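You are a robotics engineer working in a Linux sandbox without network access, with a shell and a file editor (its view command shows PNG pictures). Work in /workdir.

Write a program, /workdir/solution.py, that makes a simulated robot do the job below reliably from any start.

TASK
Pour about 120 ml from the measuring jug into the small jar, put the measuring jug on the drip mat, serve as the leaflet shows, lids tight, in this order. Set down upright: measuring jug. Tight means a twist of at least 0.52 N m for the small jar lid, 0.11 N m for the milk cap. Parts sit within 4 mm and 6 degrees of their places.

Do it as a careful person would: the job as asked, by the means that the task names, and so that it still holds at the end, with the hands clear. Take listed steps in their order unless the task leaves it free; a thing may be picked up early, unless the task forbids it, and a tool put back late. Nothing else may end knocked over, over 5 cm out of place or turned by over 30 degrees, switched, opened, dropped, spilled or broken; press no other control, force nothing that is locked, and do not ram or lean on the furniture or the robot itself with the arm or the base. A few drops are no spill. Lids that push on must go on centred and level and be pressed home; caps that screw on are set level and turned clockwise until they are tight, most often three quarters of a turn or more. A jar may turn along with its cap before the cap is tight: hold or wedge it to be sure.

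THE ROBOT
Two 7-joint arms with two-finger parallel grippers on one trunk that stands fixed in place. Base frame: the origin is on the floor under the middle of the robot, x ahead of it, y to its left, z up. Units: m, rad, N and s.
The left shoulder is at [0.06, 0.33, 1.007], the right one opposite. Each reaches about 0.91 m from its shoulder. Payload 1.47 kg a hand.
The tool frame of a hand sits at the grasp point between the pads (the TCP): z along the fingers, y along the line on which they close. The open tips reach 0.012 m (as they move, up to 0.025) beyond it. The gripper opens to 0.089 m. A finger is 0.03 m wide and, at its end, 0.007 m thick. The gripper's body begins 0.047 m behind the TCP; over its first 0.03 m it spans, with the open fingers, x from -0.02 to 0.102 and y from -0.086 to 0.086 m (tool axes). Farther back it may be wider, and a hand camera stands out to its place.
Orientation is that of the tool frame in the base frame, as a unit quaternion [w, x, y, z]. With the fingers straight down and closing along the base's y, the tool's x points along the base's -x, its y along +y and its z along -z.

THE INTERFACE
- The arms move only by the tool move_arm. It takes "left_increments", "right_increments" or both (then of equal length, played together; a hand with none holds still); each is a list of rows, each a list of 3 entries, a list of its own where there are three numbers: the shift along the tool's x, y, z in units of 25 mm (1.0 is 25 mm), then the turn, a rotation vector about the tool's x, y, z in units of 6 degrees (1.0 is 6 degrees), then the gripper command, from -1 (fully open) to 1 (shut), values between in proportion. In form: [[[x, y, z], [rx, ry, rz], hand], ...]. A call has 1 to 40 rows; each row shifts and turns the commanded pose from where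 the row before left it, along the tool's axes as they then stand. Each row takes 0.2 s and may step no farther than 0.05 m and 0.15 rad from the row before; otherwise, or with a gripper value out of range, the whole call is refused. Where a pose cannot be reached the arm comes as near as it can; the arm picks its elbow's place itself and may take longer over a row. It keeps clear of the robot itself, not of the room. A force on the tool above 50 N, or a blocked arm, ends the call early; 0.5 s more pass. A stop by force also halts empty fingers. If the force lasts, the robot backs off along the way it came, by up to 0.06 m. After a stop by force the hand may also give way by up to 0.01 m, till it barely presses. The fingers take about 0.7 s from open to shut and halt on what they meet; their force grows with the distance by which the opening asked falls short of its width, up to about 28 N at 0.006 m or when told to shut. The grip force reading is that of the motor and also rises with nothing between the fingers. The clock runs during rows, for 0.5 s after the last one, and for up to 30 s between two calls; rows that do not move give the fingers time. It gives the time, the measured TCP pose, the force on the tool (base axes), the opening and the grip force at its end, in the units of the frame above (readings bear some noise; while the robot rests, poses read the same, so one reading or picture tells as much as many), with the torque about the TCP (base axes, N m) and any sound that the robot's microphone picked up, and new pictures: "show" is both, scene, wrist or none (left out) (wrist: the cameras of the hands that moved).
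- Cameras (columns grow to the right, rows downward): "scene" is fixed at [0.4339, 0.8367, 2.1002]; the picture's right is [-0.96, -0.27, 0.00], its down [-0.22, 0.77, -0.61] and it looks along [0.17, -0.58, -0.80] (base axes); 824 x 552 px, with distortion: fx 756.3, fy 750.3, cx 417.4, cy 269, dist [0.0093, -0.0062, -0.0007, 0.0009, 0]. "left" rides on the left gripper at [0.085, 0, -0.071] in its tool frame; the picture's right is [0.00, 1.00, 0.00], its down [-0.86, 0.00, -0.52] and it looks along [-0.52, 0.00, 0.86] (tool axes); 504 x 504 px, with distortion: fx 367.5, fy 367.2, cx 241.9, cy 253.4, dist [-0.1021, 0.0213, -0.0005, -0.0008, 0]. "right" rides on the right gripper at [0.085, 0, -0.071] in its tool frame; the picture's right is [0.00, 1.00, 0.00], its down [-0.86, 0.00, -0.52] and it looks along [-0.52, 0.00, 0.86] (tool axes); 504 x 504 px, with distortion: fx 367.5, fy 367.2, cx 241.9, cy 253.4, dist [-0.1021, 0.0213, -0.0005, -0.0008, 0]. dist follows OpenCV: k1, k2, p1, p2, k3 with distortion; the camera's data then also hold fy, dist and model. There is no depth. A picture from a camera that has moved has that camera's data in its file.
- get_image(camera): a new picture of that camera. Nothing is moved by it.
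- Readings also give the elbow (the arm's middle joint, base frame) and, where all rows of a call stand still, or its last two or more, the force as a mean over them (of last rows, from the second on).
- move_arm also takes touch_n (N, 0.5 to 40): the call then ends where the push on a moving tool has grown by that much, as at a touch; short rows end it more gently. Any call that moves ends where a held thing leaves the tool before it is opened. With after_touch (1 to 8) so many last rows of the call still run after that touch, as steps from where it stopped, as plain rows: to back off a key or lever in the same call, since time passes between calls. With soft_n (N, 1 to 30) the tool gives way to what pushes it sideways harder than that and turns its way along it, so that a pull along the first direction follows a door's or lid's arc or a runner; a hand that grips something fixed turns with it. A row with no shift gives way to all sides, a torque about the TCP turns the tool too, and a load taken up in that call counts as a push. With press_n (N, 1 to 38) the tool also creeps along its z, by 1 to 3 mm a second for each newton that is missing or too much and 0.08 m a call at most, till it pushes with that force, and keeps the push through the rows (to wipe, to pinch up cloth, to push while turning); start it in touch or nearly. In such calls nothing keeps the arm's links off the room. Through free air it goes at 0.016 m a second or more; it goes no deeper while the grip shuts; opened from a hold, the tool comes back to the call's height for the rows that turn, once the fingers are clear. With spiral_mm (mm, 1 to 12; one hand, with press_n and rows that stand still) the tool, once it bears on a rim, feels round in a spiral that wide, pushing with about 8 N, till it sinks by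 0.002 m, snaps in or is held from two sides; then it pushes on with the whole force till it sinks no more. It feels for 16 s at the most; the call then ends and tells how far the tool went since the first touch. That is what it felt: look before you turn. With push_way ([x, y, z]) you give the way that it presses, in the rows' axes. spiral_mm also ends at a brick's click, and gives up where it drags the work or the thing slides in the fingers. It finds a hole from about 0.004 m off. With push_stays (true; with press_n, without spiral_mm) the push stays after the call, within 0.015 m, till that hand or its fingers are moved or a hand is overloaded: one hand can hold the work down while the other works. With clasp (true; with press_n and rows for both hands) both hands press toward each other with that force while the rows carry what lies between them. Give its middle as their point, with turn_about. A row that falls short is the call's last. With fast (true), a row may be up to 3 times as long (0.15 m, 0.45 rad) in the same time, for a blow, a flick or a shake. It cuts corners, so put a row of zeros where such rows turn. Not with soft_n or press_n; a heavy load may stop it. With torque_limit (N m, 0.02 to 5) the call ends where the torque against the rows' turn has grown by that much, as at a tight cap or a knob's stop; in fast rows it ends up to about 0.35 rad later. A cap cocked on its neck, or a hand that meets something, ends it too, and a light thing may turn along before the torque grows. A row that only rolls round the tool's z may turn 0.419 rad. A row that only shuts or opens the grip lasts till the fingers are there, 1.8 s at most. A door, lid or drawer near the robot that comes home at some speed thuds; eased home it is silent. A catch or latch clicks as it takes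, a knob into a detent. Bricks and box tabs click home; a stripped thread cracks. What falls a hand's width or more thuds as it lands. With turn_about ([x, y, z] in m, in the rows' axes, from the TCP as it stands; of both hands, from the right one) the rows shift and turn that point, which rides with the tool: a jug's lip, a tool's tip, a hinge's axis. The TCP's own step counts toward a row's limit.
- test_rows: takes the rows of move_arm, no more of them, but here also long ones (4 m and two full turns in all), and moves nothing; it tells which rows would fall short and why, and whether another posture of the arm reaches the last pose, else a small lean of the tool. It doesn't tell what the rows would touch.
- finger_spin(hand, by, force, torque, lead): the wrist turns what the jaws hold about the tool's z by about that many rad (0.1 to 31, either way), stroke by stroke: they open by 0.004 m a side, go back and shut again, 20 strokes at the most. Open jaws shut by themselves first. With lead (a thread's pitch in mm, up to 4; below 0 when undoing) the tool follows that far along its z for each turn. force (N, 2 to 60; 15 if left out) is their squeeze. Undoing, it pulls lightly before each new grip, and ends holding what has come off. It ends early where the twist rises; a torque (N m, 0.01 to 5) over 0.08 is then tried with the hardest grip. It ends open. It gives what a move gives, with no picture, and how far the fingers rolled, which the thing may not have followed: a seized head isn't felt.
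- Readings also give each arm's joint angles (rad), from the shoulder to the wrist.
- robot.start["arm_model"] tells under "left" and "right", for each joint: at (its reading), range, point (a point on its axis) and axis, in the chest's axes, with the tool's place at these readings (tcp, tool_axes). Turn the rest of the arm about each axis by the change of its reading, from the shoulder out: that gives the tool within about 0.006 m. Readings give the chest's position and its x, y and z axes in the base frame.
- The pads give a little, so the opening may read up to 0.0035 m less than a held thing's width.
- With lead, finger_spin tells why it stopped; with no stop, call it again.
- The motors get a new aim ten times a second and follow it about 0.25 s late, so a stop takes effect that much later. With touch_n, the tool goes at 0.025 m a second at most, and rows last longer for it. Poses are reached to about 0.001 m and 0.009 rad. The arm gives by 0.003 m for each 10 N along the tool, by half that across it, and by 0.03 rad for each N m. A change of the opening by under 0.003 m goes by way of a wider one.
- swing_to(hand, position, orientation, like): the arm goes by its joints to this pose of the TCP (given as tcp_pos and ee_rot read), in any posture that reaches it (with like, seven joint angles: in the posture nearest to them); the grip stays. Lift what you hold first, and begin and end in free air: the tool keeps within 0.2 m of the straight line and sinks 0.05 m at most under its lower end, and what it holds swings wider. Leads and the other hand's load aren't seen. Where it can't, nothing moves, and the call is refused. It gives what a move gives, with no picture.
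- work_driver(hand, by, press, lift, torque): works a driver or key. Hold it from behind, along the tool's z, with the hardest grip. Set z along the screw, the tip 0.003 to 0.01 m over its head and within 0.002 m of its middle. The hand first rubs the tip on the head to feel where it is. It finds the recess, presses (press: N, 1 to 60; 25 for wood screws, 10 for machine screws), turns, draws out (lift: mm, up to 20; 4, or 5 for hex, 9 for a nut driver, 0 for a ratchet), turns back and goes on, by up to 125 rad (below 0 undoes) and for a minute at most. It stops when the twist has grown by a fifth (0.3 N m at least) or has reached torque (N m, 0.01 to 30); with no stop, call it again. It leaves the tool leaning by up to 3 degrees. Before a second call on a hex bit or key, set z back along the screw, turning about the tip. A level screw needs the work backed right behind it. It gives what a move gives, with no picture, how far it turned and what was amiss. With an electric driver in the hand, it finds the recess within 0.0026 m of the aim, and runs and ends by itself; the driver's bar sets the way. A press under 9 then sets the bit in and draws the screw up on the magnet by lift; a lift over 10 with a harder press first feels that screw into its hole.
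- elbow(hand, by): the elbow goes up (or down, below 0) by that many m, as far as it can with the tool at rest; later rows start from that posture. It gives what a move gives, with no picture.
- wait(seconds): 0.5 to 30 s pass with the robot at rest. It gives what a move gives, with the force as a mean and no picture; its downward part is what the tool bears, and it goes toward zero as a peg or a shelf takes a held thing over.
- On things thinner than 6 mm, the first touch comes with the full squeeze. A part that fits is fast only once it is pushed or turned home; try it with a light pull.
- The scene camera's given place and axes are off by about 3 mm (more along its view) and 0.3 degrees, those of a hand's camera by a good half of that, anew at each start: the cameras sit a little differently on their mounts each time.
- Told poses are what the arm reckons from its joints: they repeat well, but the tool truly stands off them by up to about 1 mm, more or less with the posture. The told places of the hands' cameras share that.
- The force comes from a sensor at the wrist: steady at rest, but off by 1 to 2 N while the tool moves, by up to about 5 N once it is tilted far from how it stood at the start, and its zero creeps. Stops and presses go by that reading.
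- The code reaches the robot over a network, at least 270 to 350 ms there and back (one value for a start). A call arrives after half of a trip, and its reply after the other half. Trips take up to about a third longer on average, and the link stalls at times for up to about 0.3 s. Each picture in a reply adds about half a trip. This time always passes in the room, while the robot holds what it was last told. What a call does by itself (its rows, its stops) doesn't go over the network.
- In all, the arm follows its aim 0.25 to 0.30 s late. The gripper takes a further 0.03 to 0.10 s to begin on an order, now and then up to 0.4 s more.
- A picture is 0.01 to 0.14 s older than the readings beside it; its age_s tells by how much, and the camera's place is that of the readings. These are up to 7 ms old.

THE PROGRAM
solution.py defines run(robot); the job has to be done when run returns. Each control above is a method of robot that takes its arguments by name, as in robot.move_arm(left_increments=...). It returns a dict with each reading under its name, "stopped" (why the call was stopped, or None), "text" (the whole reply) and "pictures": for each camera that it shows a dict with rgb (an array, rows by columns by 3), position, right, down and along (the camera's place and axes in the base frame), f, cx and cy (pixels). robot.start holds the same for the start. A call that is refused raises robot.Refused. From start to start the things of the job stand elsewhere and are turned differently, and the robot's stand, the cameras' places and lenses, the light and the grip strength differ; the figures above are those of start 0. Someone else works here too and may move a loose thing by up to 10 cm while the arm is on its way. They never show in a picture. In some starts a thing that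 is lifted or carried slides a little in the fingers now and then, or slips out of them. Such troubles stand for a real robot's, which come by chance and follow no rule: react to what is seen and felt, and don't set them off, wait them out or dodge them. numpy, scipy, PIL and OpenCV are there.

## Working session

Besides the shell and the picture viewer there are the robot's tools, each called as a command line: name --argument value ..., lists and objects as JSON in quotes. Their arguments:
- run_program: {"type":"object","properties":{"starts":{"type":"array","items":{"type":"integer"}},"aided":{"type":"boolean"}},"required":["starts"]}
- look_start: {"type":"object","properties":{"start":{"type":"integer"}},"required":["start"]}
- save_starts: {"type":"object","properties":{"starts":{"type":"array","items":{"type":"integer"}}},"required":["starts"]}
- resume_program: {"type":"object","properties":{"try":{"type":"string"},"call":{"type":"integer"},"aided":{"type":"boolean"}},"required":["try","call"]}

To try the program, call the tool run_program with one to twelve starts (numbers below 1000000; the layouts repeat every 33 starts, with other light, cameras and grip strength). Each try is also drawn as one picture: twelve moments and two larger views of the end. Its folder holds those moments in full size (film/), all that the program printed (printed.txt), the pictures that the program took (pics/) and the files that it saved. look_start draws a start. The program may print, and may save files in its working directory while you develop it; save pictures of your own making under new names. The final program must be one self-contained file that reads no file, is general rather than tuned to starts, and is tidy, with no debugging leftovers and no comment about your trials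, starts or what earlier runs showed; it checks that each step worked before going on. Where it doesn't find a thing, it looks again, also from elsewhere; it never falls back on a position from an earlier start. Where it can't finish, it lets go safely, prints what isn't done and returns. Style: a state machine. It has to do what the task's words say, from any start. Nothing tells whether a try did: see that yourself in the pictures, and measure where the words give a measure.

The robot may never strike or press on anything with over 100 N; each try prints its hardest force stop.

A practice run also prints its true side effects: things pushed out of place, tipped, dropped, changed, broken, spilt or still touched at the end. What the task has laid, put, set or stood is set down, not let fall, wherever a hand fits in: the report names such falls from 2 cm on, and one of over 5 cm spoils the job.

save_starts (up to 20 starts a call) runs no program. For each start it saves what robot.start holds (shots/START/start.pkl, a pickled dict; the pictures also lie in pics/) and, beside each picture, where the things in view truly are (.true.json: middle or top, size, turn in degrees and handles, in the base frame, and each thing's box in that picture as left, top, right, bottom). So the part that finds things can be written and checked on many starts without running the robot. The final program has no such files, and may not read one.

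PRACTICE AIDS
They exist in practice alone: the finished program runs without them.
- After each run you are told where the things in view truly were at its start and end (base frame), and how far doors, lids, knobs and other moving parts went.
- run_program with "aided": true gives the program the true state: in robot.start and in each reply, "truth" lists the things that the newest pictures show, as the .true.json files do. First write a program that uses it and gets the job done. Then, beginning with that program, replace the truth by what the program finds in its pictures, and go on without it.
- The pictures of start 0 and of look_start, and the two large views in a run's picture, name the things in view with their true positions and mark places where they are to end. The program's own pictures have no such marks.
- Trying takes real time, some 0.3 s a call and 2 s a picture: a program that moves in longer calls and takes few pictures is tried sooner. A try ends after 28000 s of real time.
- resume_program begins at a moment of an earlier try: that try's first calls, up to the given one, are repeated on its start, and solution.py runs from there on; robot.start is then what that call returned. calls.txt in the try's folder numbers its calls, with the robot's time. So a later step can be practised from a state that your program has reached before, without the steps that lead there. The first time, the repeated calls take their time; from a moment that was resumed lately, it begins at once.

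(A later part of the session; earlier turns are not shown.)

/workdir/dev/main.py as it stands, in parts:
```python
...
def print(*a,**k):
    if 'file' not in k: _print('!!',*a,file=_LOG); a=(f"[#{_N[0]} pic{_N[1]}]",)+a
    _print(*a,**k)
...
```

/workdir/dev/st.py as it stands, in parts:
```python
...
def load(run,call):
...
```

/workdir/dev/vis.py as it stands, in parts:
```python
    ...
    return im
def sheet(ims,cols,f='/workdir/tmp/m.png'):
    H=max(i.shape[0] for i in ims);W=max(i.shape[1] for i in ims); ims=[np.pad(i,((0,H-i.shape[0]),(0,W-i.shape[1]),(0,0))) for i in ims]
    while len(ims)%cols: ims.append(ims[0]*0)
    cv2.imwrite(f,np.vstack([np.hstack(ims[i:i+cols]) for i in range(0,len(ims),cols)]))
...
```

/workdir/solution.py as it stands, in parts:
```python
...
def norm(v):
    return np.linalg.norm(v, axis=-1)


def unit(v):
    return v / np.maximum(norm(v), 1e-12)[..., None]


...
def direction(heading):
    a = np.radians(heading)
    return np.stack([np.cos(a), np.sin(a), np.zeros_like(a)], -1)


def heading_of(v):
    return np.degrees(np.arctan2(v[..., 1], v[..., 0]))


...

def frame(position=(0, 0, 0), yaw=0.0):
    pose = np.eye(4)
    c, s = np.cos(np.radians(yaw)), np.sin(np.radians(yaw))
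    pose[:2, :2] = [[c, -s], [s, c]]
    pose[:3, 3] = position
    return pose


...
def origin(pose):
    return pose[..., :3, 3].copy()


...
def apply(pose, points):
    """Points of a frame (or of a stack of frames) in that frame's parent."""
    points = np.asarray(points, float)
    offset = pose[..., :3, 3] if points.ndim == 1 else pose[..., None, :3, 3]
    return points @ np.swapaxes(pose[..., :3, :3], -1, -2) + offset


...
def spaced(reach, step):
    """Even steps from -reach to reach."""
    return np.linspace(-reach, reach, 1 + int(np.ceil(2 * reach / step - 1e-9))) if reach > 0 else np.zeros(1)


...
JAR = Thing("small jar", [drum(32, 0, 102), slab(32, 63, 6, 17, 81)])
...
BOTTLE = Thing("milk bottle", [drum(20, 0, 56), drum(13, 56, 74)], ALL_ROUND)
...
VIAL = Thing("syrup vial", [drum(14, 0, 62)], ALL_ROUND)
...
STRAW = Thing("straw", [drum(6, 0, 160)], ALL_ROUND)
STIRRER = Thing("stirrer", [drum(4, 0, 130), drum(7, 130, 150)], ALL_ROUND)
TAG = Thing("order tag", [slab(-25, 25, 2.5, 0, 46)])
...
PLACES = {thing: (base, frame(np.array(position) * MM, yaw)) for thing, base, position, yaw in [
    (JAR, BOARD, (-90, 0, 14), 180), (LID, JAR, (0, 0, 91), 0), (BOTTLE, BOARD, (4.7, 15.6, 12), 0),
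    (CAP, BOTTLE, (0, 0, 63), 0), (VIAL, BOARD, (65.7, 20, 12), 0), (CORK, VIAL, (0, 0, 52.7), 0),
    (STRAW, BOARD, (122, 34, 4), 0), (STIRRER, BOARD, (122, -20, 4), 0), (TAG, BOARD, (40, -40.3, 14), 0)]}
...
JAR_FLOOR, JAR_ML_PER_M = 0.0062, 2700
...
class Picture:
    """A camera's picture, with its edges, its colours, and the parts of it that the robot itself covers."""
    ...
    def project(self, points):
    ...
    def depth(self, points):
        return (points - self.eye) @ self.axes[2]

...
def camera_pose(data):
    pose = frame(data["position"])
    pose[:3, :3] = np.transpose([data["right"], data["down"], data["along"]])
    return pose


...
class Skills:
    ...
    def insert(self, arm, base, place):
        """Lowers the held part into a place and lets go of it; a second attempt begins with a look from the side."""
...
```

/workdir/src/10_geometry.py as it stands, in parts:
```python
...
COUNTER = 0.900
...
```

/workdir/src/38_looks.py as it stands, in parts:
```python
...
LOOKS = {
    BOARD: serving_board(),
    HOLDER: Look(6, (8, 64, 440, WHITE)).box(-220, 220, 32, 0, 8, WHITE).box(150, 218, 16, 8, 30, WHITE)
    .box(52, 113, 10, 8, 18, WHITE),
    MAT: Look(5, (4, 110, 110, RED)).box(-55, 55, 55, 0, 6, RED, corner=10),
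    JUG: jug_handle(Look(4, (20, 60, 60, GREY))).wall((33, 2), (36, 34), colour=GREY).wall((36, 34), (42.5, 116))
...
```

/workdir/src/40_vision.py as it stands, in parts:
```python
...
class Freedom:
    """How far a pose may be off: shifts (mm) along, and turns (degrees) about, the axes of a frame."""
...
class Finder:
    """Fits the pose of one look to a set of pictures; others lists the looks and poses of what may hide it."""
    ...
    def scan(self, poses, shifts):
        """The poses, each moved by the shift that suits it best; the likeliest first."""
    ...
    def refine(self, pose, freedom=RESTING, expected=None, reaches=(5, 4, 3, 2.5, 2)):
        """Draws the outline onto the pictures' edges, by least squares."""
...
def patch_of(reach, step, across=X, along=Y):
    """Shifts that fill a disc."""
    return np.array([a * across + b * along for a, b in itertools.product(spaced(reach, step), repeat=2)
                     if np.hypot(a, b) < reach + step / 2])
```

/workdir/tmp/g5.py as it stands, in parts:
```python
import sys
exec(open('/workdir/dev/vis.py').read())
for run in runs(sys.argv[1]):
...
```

```bash
cd /workdir && cat > tmp/ver.py <<'EOF'
import sys,glob,json,numpy as np,cv2
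sys.path.insert(0,'/workdir'); from solution import *
# true end places from the report: lid(axis), bottle, vial, straw, stirrer, tag; jar yaw; jug middle+yaw; mat
E={305:([.716,.27],[.732,.175],[.736,.114],[.75,.057],[.695,.057],[.676,.139],88,[.695,-.03],77,[.69,-.045]),
306:([.666,.121],[.682,.025],[.686,-.037],[.699,-.093],[.646,-.093],[.626,-.01],88,[.64,-.175],89,[.64,-.195]),
307:([.617,.27],[.631,.175],[.636,.114],[.65,.057],[.595,.057],[.575,.14],89,[.533,-.115],72,[.53,-.131]),
310:([.618,.32],[.631,.225],[.636,.163],[.65,.108],[.596,.108],[.576,.19],90,[.596,.017],61,[.59,.005]),
312:([.617,.219],[.631,.124],[.636,.064],[.65,.008],[.596,.008],[.576,.089],88,[.552,-.148],-136,[.569,-.139]),
313:([.667,.12],[.682,.025],[.686,-.036],[.699,-.093],[.645,-.092],[.626,-.011],91,[.557,-.266],158,[.575,-.273]),
315:([.616,.122],[.632,.027],[.635,-.036],[.649,-.091],[.596,-.091],[.576,-.009],90,[.768,-.149],93,[.769,-.167]),
317:([.566,.272],[.581,.175],[.586,.114],[.6,.058],[.546,.058],[.526,.14],89,[.724,-.007],104,[.729,-.024]),
322:([.614,.321],[.631,.225],[.636,.164],[.65,.108],[.595,.109],[.576,.19],91,[.593,.021],74,[.59,.005]),
327:([.667,.27],[.681,.175],[.686,.113],[.699,.057],[.646,.058],[.626,.139],89,[.629,-.055],-135,[.64,-.045]),
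328:([.666,.318],[.682,.224],[.686,.163],[.699,.107],[.646,.107],[.626,.189],88,[.575,-.041],66,[.568,-.059])}
N=np.array([apply(frame(yaw=-90),origin(PLACES[t][1]))[:2] for t in(JAR,BOTTLE,VIAL,STRAW,STIRRER,TAG)])
ims=[]
for n,e in E.items():
    P=np.array(e[:6]); d=P-N; d-=np.median(d,0)
    jug=np.array(e[7])-.016*direction(e[8])[:2]
    print(n,'off mm',(1000*norm(d)).round(1),'jar yaw',e[6]-90,'jug off mat centre',round(1000*norm(jug-e[9]),1))
    foot=np.array([*e[0],.914]); best=None
    fs=sorted(glob.glob(f'runs/028_start{n}/pics/*.json'),key=lambda f:int(f.split('/')[-1].split('_')[0]))
    for f in fs[-34:]:
        if 'scene' in f: continue
        c=json.load(open(f)); v=foot+.05*Z-np.array(c['position']); 
        if unit(v)@c['along']>.93 and norm(v)<.4:
            s=-unit(v)[2]+norm(v)
            if best is None or s<best[0]: best=(s,f,c)
    _,f,c=best; c['rgb']=cv2.imread(f[:-4]+'png')[:,:,::-1]; p=Picture(c,camera_pose(c),None)
    o=p.project(foot+.055*Z); h=.068*p.focal[0]/p.depth(foot+.05*Z); s=150/h
    im=cv2.warpAffine((255*(p.rgb[:,:,::-1]/255)**.55).astype(np.uint8),np.array([[s,0,150-s*o[0]],[0,s,150-s*o[1]]]),(300,300),flags=cv2.INTER_CUBIC)
    for ml,col in (100,(0,0,255)),(120,(0,255,255)),(140,(0,0,255)):
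        for q in p.project(foot+.031*direction(heading_of(p.eye-foot)+spaced(80,20))+(JAR_FLOOR+ml/JAR_ML_PER_M)*Z): cv2.circle(im,tuple(np.round((q-o)*s+150).astype(int).tolist()),1,col,-1)
    cv2.putText(im,str(n),(2,14),0,.5,(255,255,0),1); ims.append(im)
ims.append(ims[0]*0); cv2.imwrite('tmp/m.png',np.vstack([np.hstack(ims[i:i+4]) for i in(0,4,8)]))
EOF
python tmp/ver.py; cmp solution.py runs/028_start328/solution.py && echo same
```

```text
305 off mm [0.7 0.5 0.4 0.4 1.1 0.5] jar yaw -2 jug off mat centre 1.5
306 off mm [1.6 0.5 0.6 1.1 0.4 0.7] jar yaw -2 jug off mat centre 4.0
307 off mm [1.3 0.3 0.3 0.8 1.  0.5] jar yaw -1 jug off mat centre 2.1
310 off mm [2.  0.7 1.3 0.  0.  0.3] jar yaw 0 jug off mat centre 2.7
312 off mm [1.1 0.9 0.3 0.6 0.6 0.5] jar yaw -2 jug off mat centre 5.9
313 off mm [0.9 0.3 0.1 1.3 1.2 0.7] jar yaw 1 jug off mat centre 3.3
315 off mm [1.  0.8 1.6 1.  0.  0.3] jar yaw 0 jug off mat centre 2.0
317 off mm [2.  0.7 0.3 0.  0.  0.3] jar yaw -1 jug off mat centre 1.9
322 off mm [2.  0.4 0.4 0.3 1.2 0.6] jar yaw 1 jug off mat centre 1.5
327 off mm [1.2 0.7 0.6 1.1 0.6 0.5] jar yaw -1 jug off mat centre 1.4
328 off mm [0.8 0.4 0.1 1.  0.1 0.3] jar yaw -2 jug off mat centre 3.4
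same
```

View /workdir/tmp/m.png

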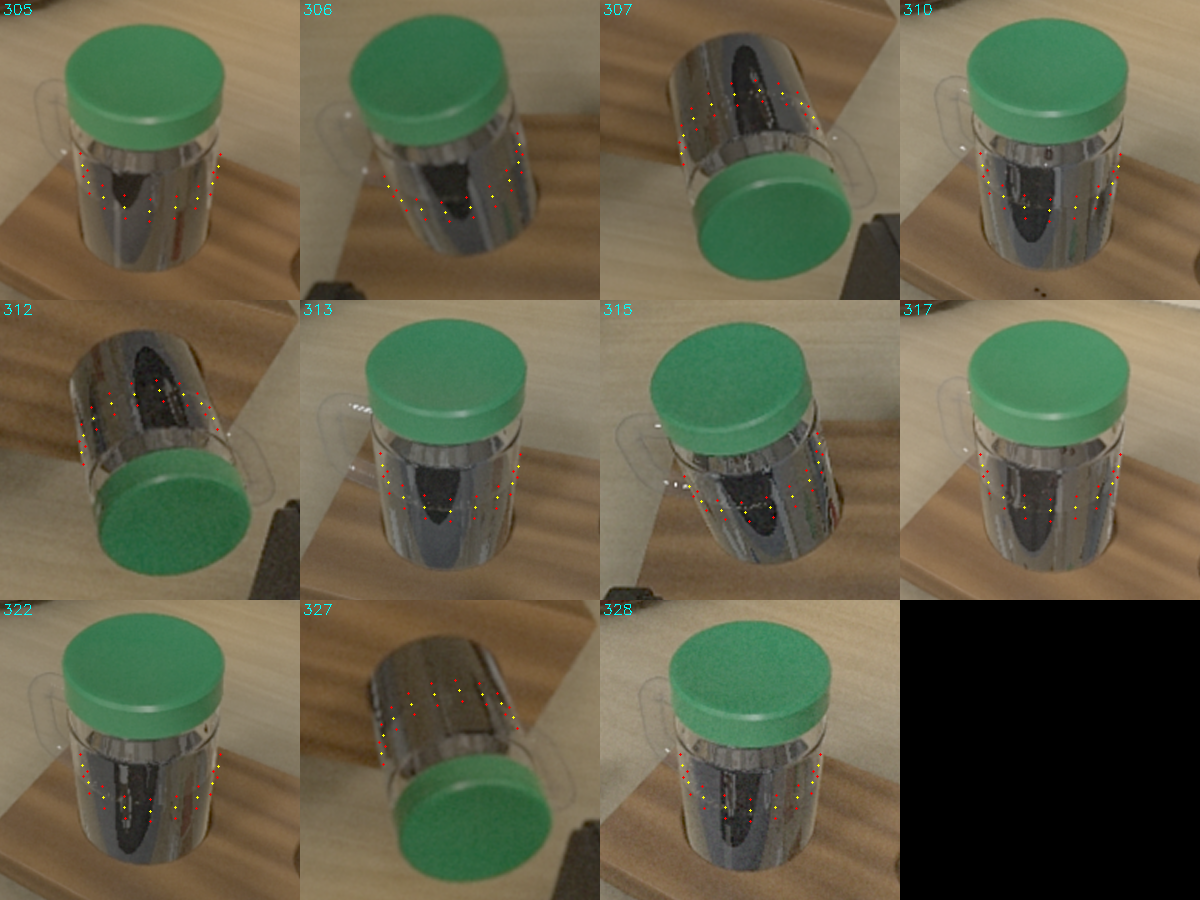

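```bash
cd /workdir && cat > tmp/ver2.py <<'EOF'
import sys,glob,json,numpy as np,cv2
sys.path.insert(0,'/workdir'); from solution import *
ims=[]
for d in sorted(glob.glob('runs/028_*')):
    fs=[f for f in sorted(glob.glob(d+'/pics/*.json'),key=lambda f:int(f.split('/')[-1].split('_')[0])) if 'scene' not in f]
    C=[json.load(open(f)) for f in fs]; pos=np.array([c['position'] for c in C])
    k=max(i for i in range(4,len(fs)) if norm(pos[i-4:i]-pos[i]).max()<.002); c=C[k]; c['rgb']=cv2.imread(fs[k][:-4]+'png')[:,:,::-1]
    p=Picture(c,camera_pose(c),None); p.counter_tone=np.zeros(3)
    foot=p.eye+.22*p.axes[2]; foot[2]=COUNTER; F=Finder(LOOKS[JAR],[p])
    foot=origin(F.refine(F.scan([frame(foot,y) for y in range(0,360,30)],patch_of(.02,.001))[0],Freedom((30,30,4),(.15,.15,20))).pose)
    o=p.project(foot+.052*Z); h=.064*p.focal[0]/p.depth(foot+.05*Z); s=150/h
    im=cv2.warpAffine((255*(p.rgb[:,:,::-1]/255)**.6).astype(np.uint8),np.array([[s,0,150-s*o[0]],[0,s,150-s*o[1]]]),(300,300),flags=cv2.INTER_CUBIC)
    for ml,col in (100,(0,0,255)),(120,(0,255,255)),(140,(0,0,255)):
        for q in p.project(foot+.031*direction(heading_of(foot-p.eye)+spaced(90,22.5))+(JAR_FLOOR+ml/JAR_ML_PER_M)*Z): cv2.circle(im,tuple(np.round((q-o)*s+150).astype(int).tolist()),1,col,-1)
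    cv2.putText(im,d[-3:],(2,14),0,.5,(255,255,0),1); ims.append(im)
cv2.imwrite('tmp/m.png',np.vstack([np.hstack(ims[i:i+4]) for i in(0,4,8)]))
EOF
python tmp/ver2.py
```

```text
(no output)
```

View /workdir/tmp/m.png

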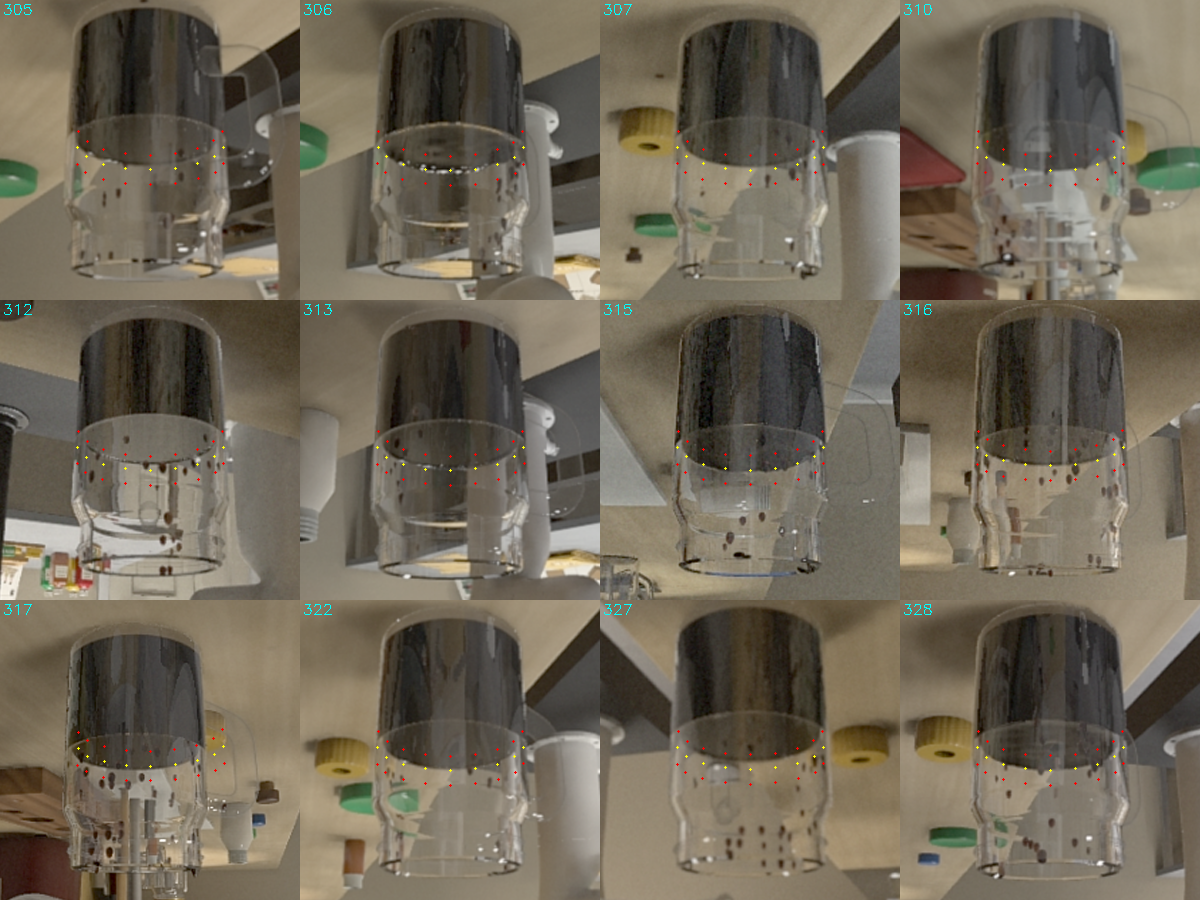

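View /workdir/runs/028_start327/film.png

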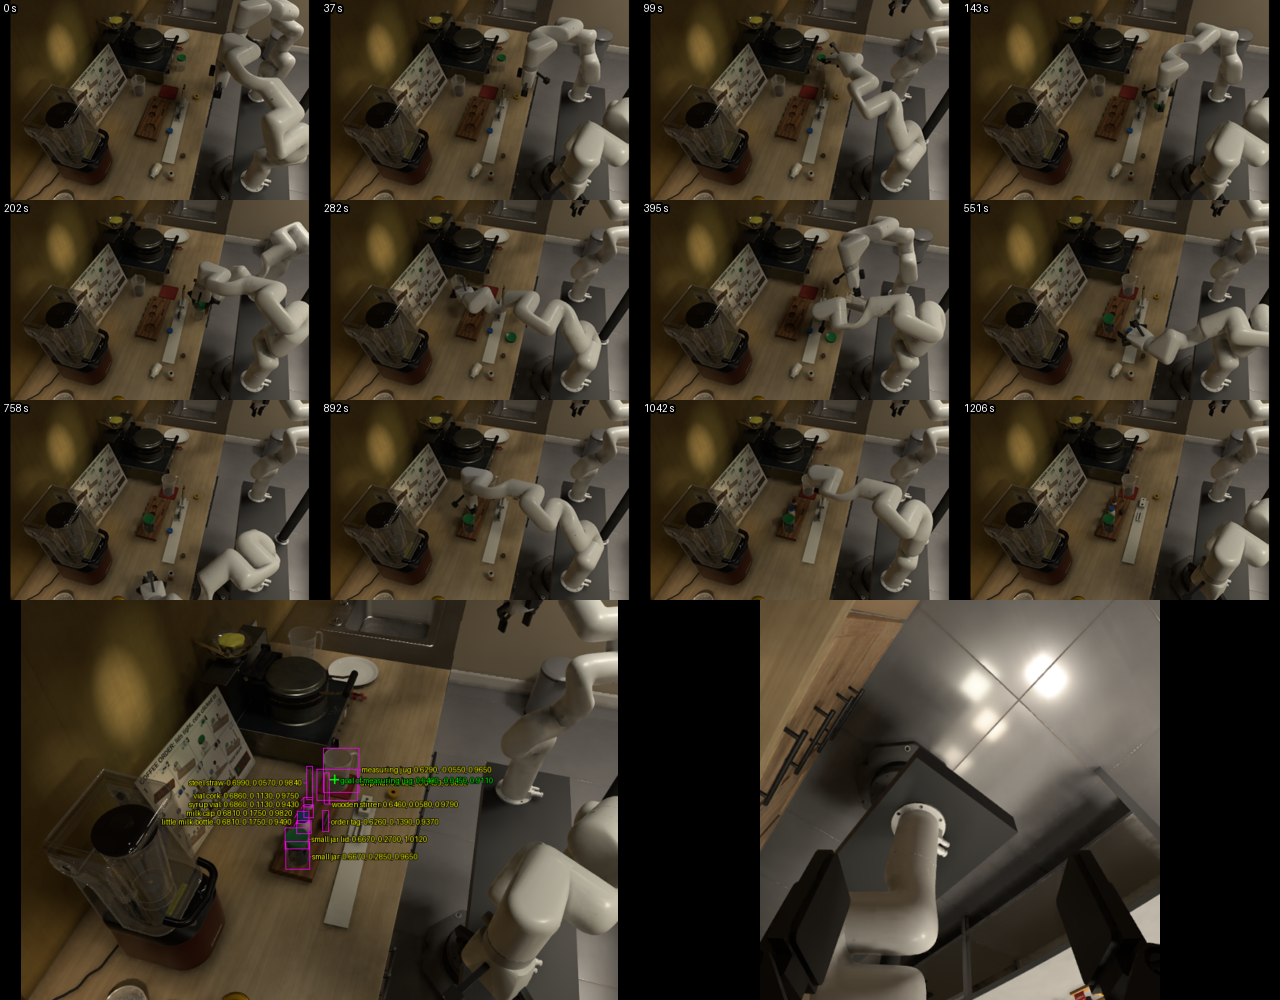

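```bash
cd /workdir && cmp solution.py runs/028_start305/solution.py && echo "solution.py = the version tried"; head -6 solution.py; grep -n -i -E "truth|debug|pickle|open\(|trial|layout|run [0-9]|start [0-9]" solution.py; grep -n "print(" solution.py
```

```text
solution.py = the version tried
"""Pours a coffee order into the small jar and serves it on the board as the leaflet shows.

The file is built up in layers: geometry, the arms' model, motion, vision, and the state machine of the job.
Lengths are in metres, poses are 4 x 4 matrices in the base frame, and joint angles are in radians;
all other angles are in degrees.
"""
2276:                print(f"{state.__name__}: {setback}")
2281:        print("Not done: " + ", ".join(self.undone) if self.undone else "The order is served.")
2348:                print(f"standing down: {setback}")
```

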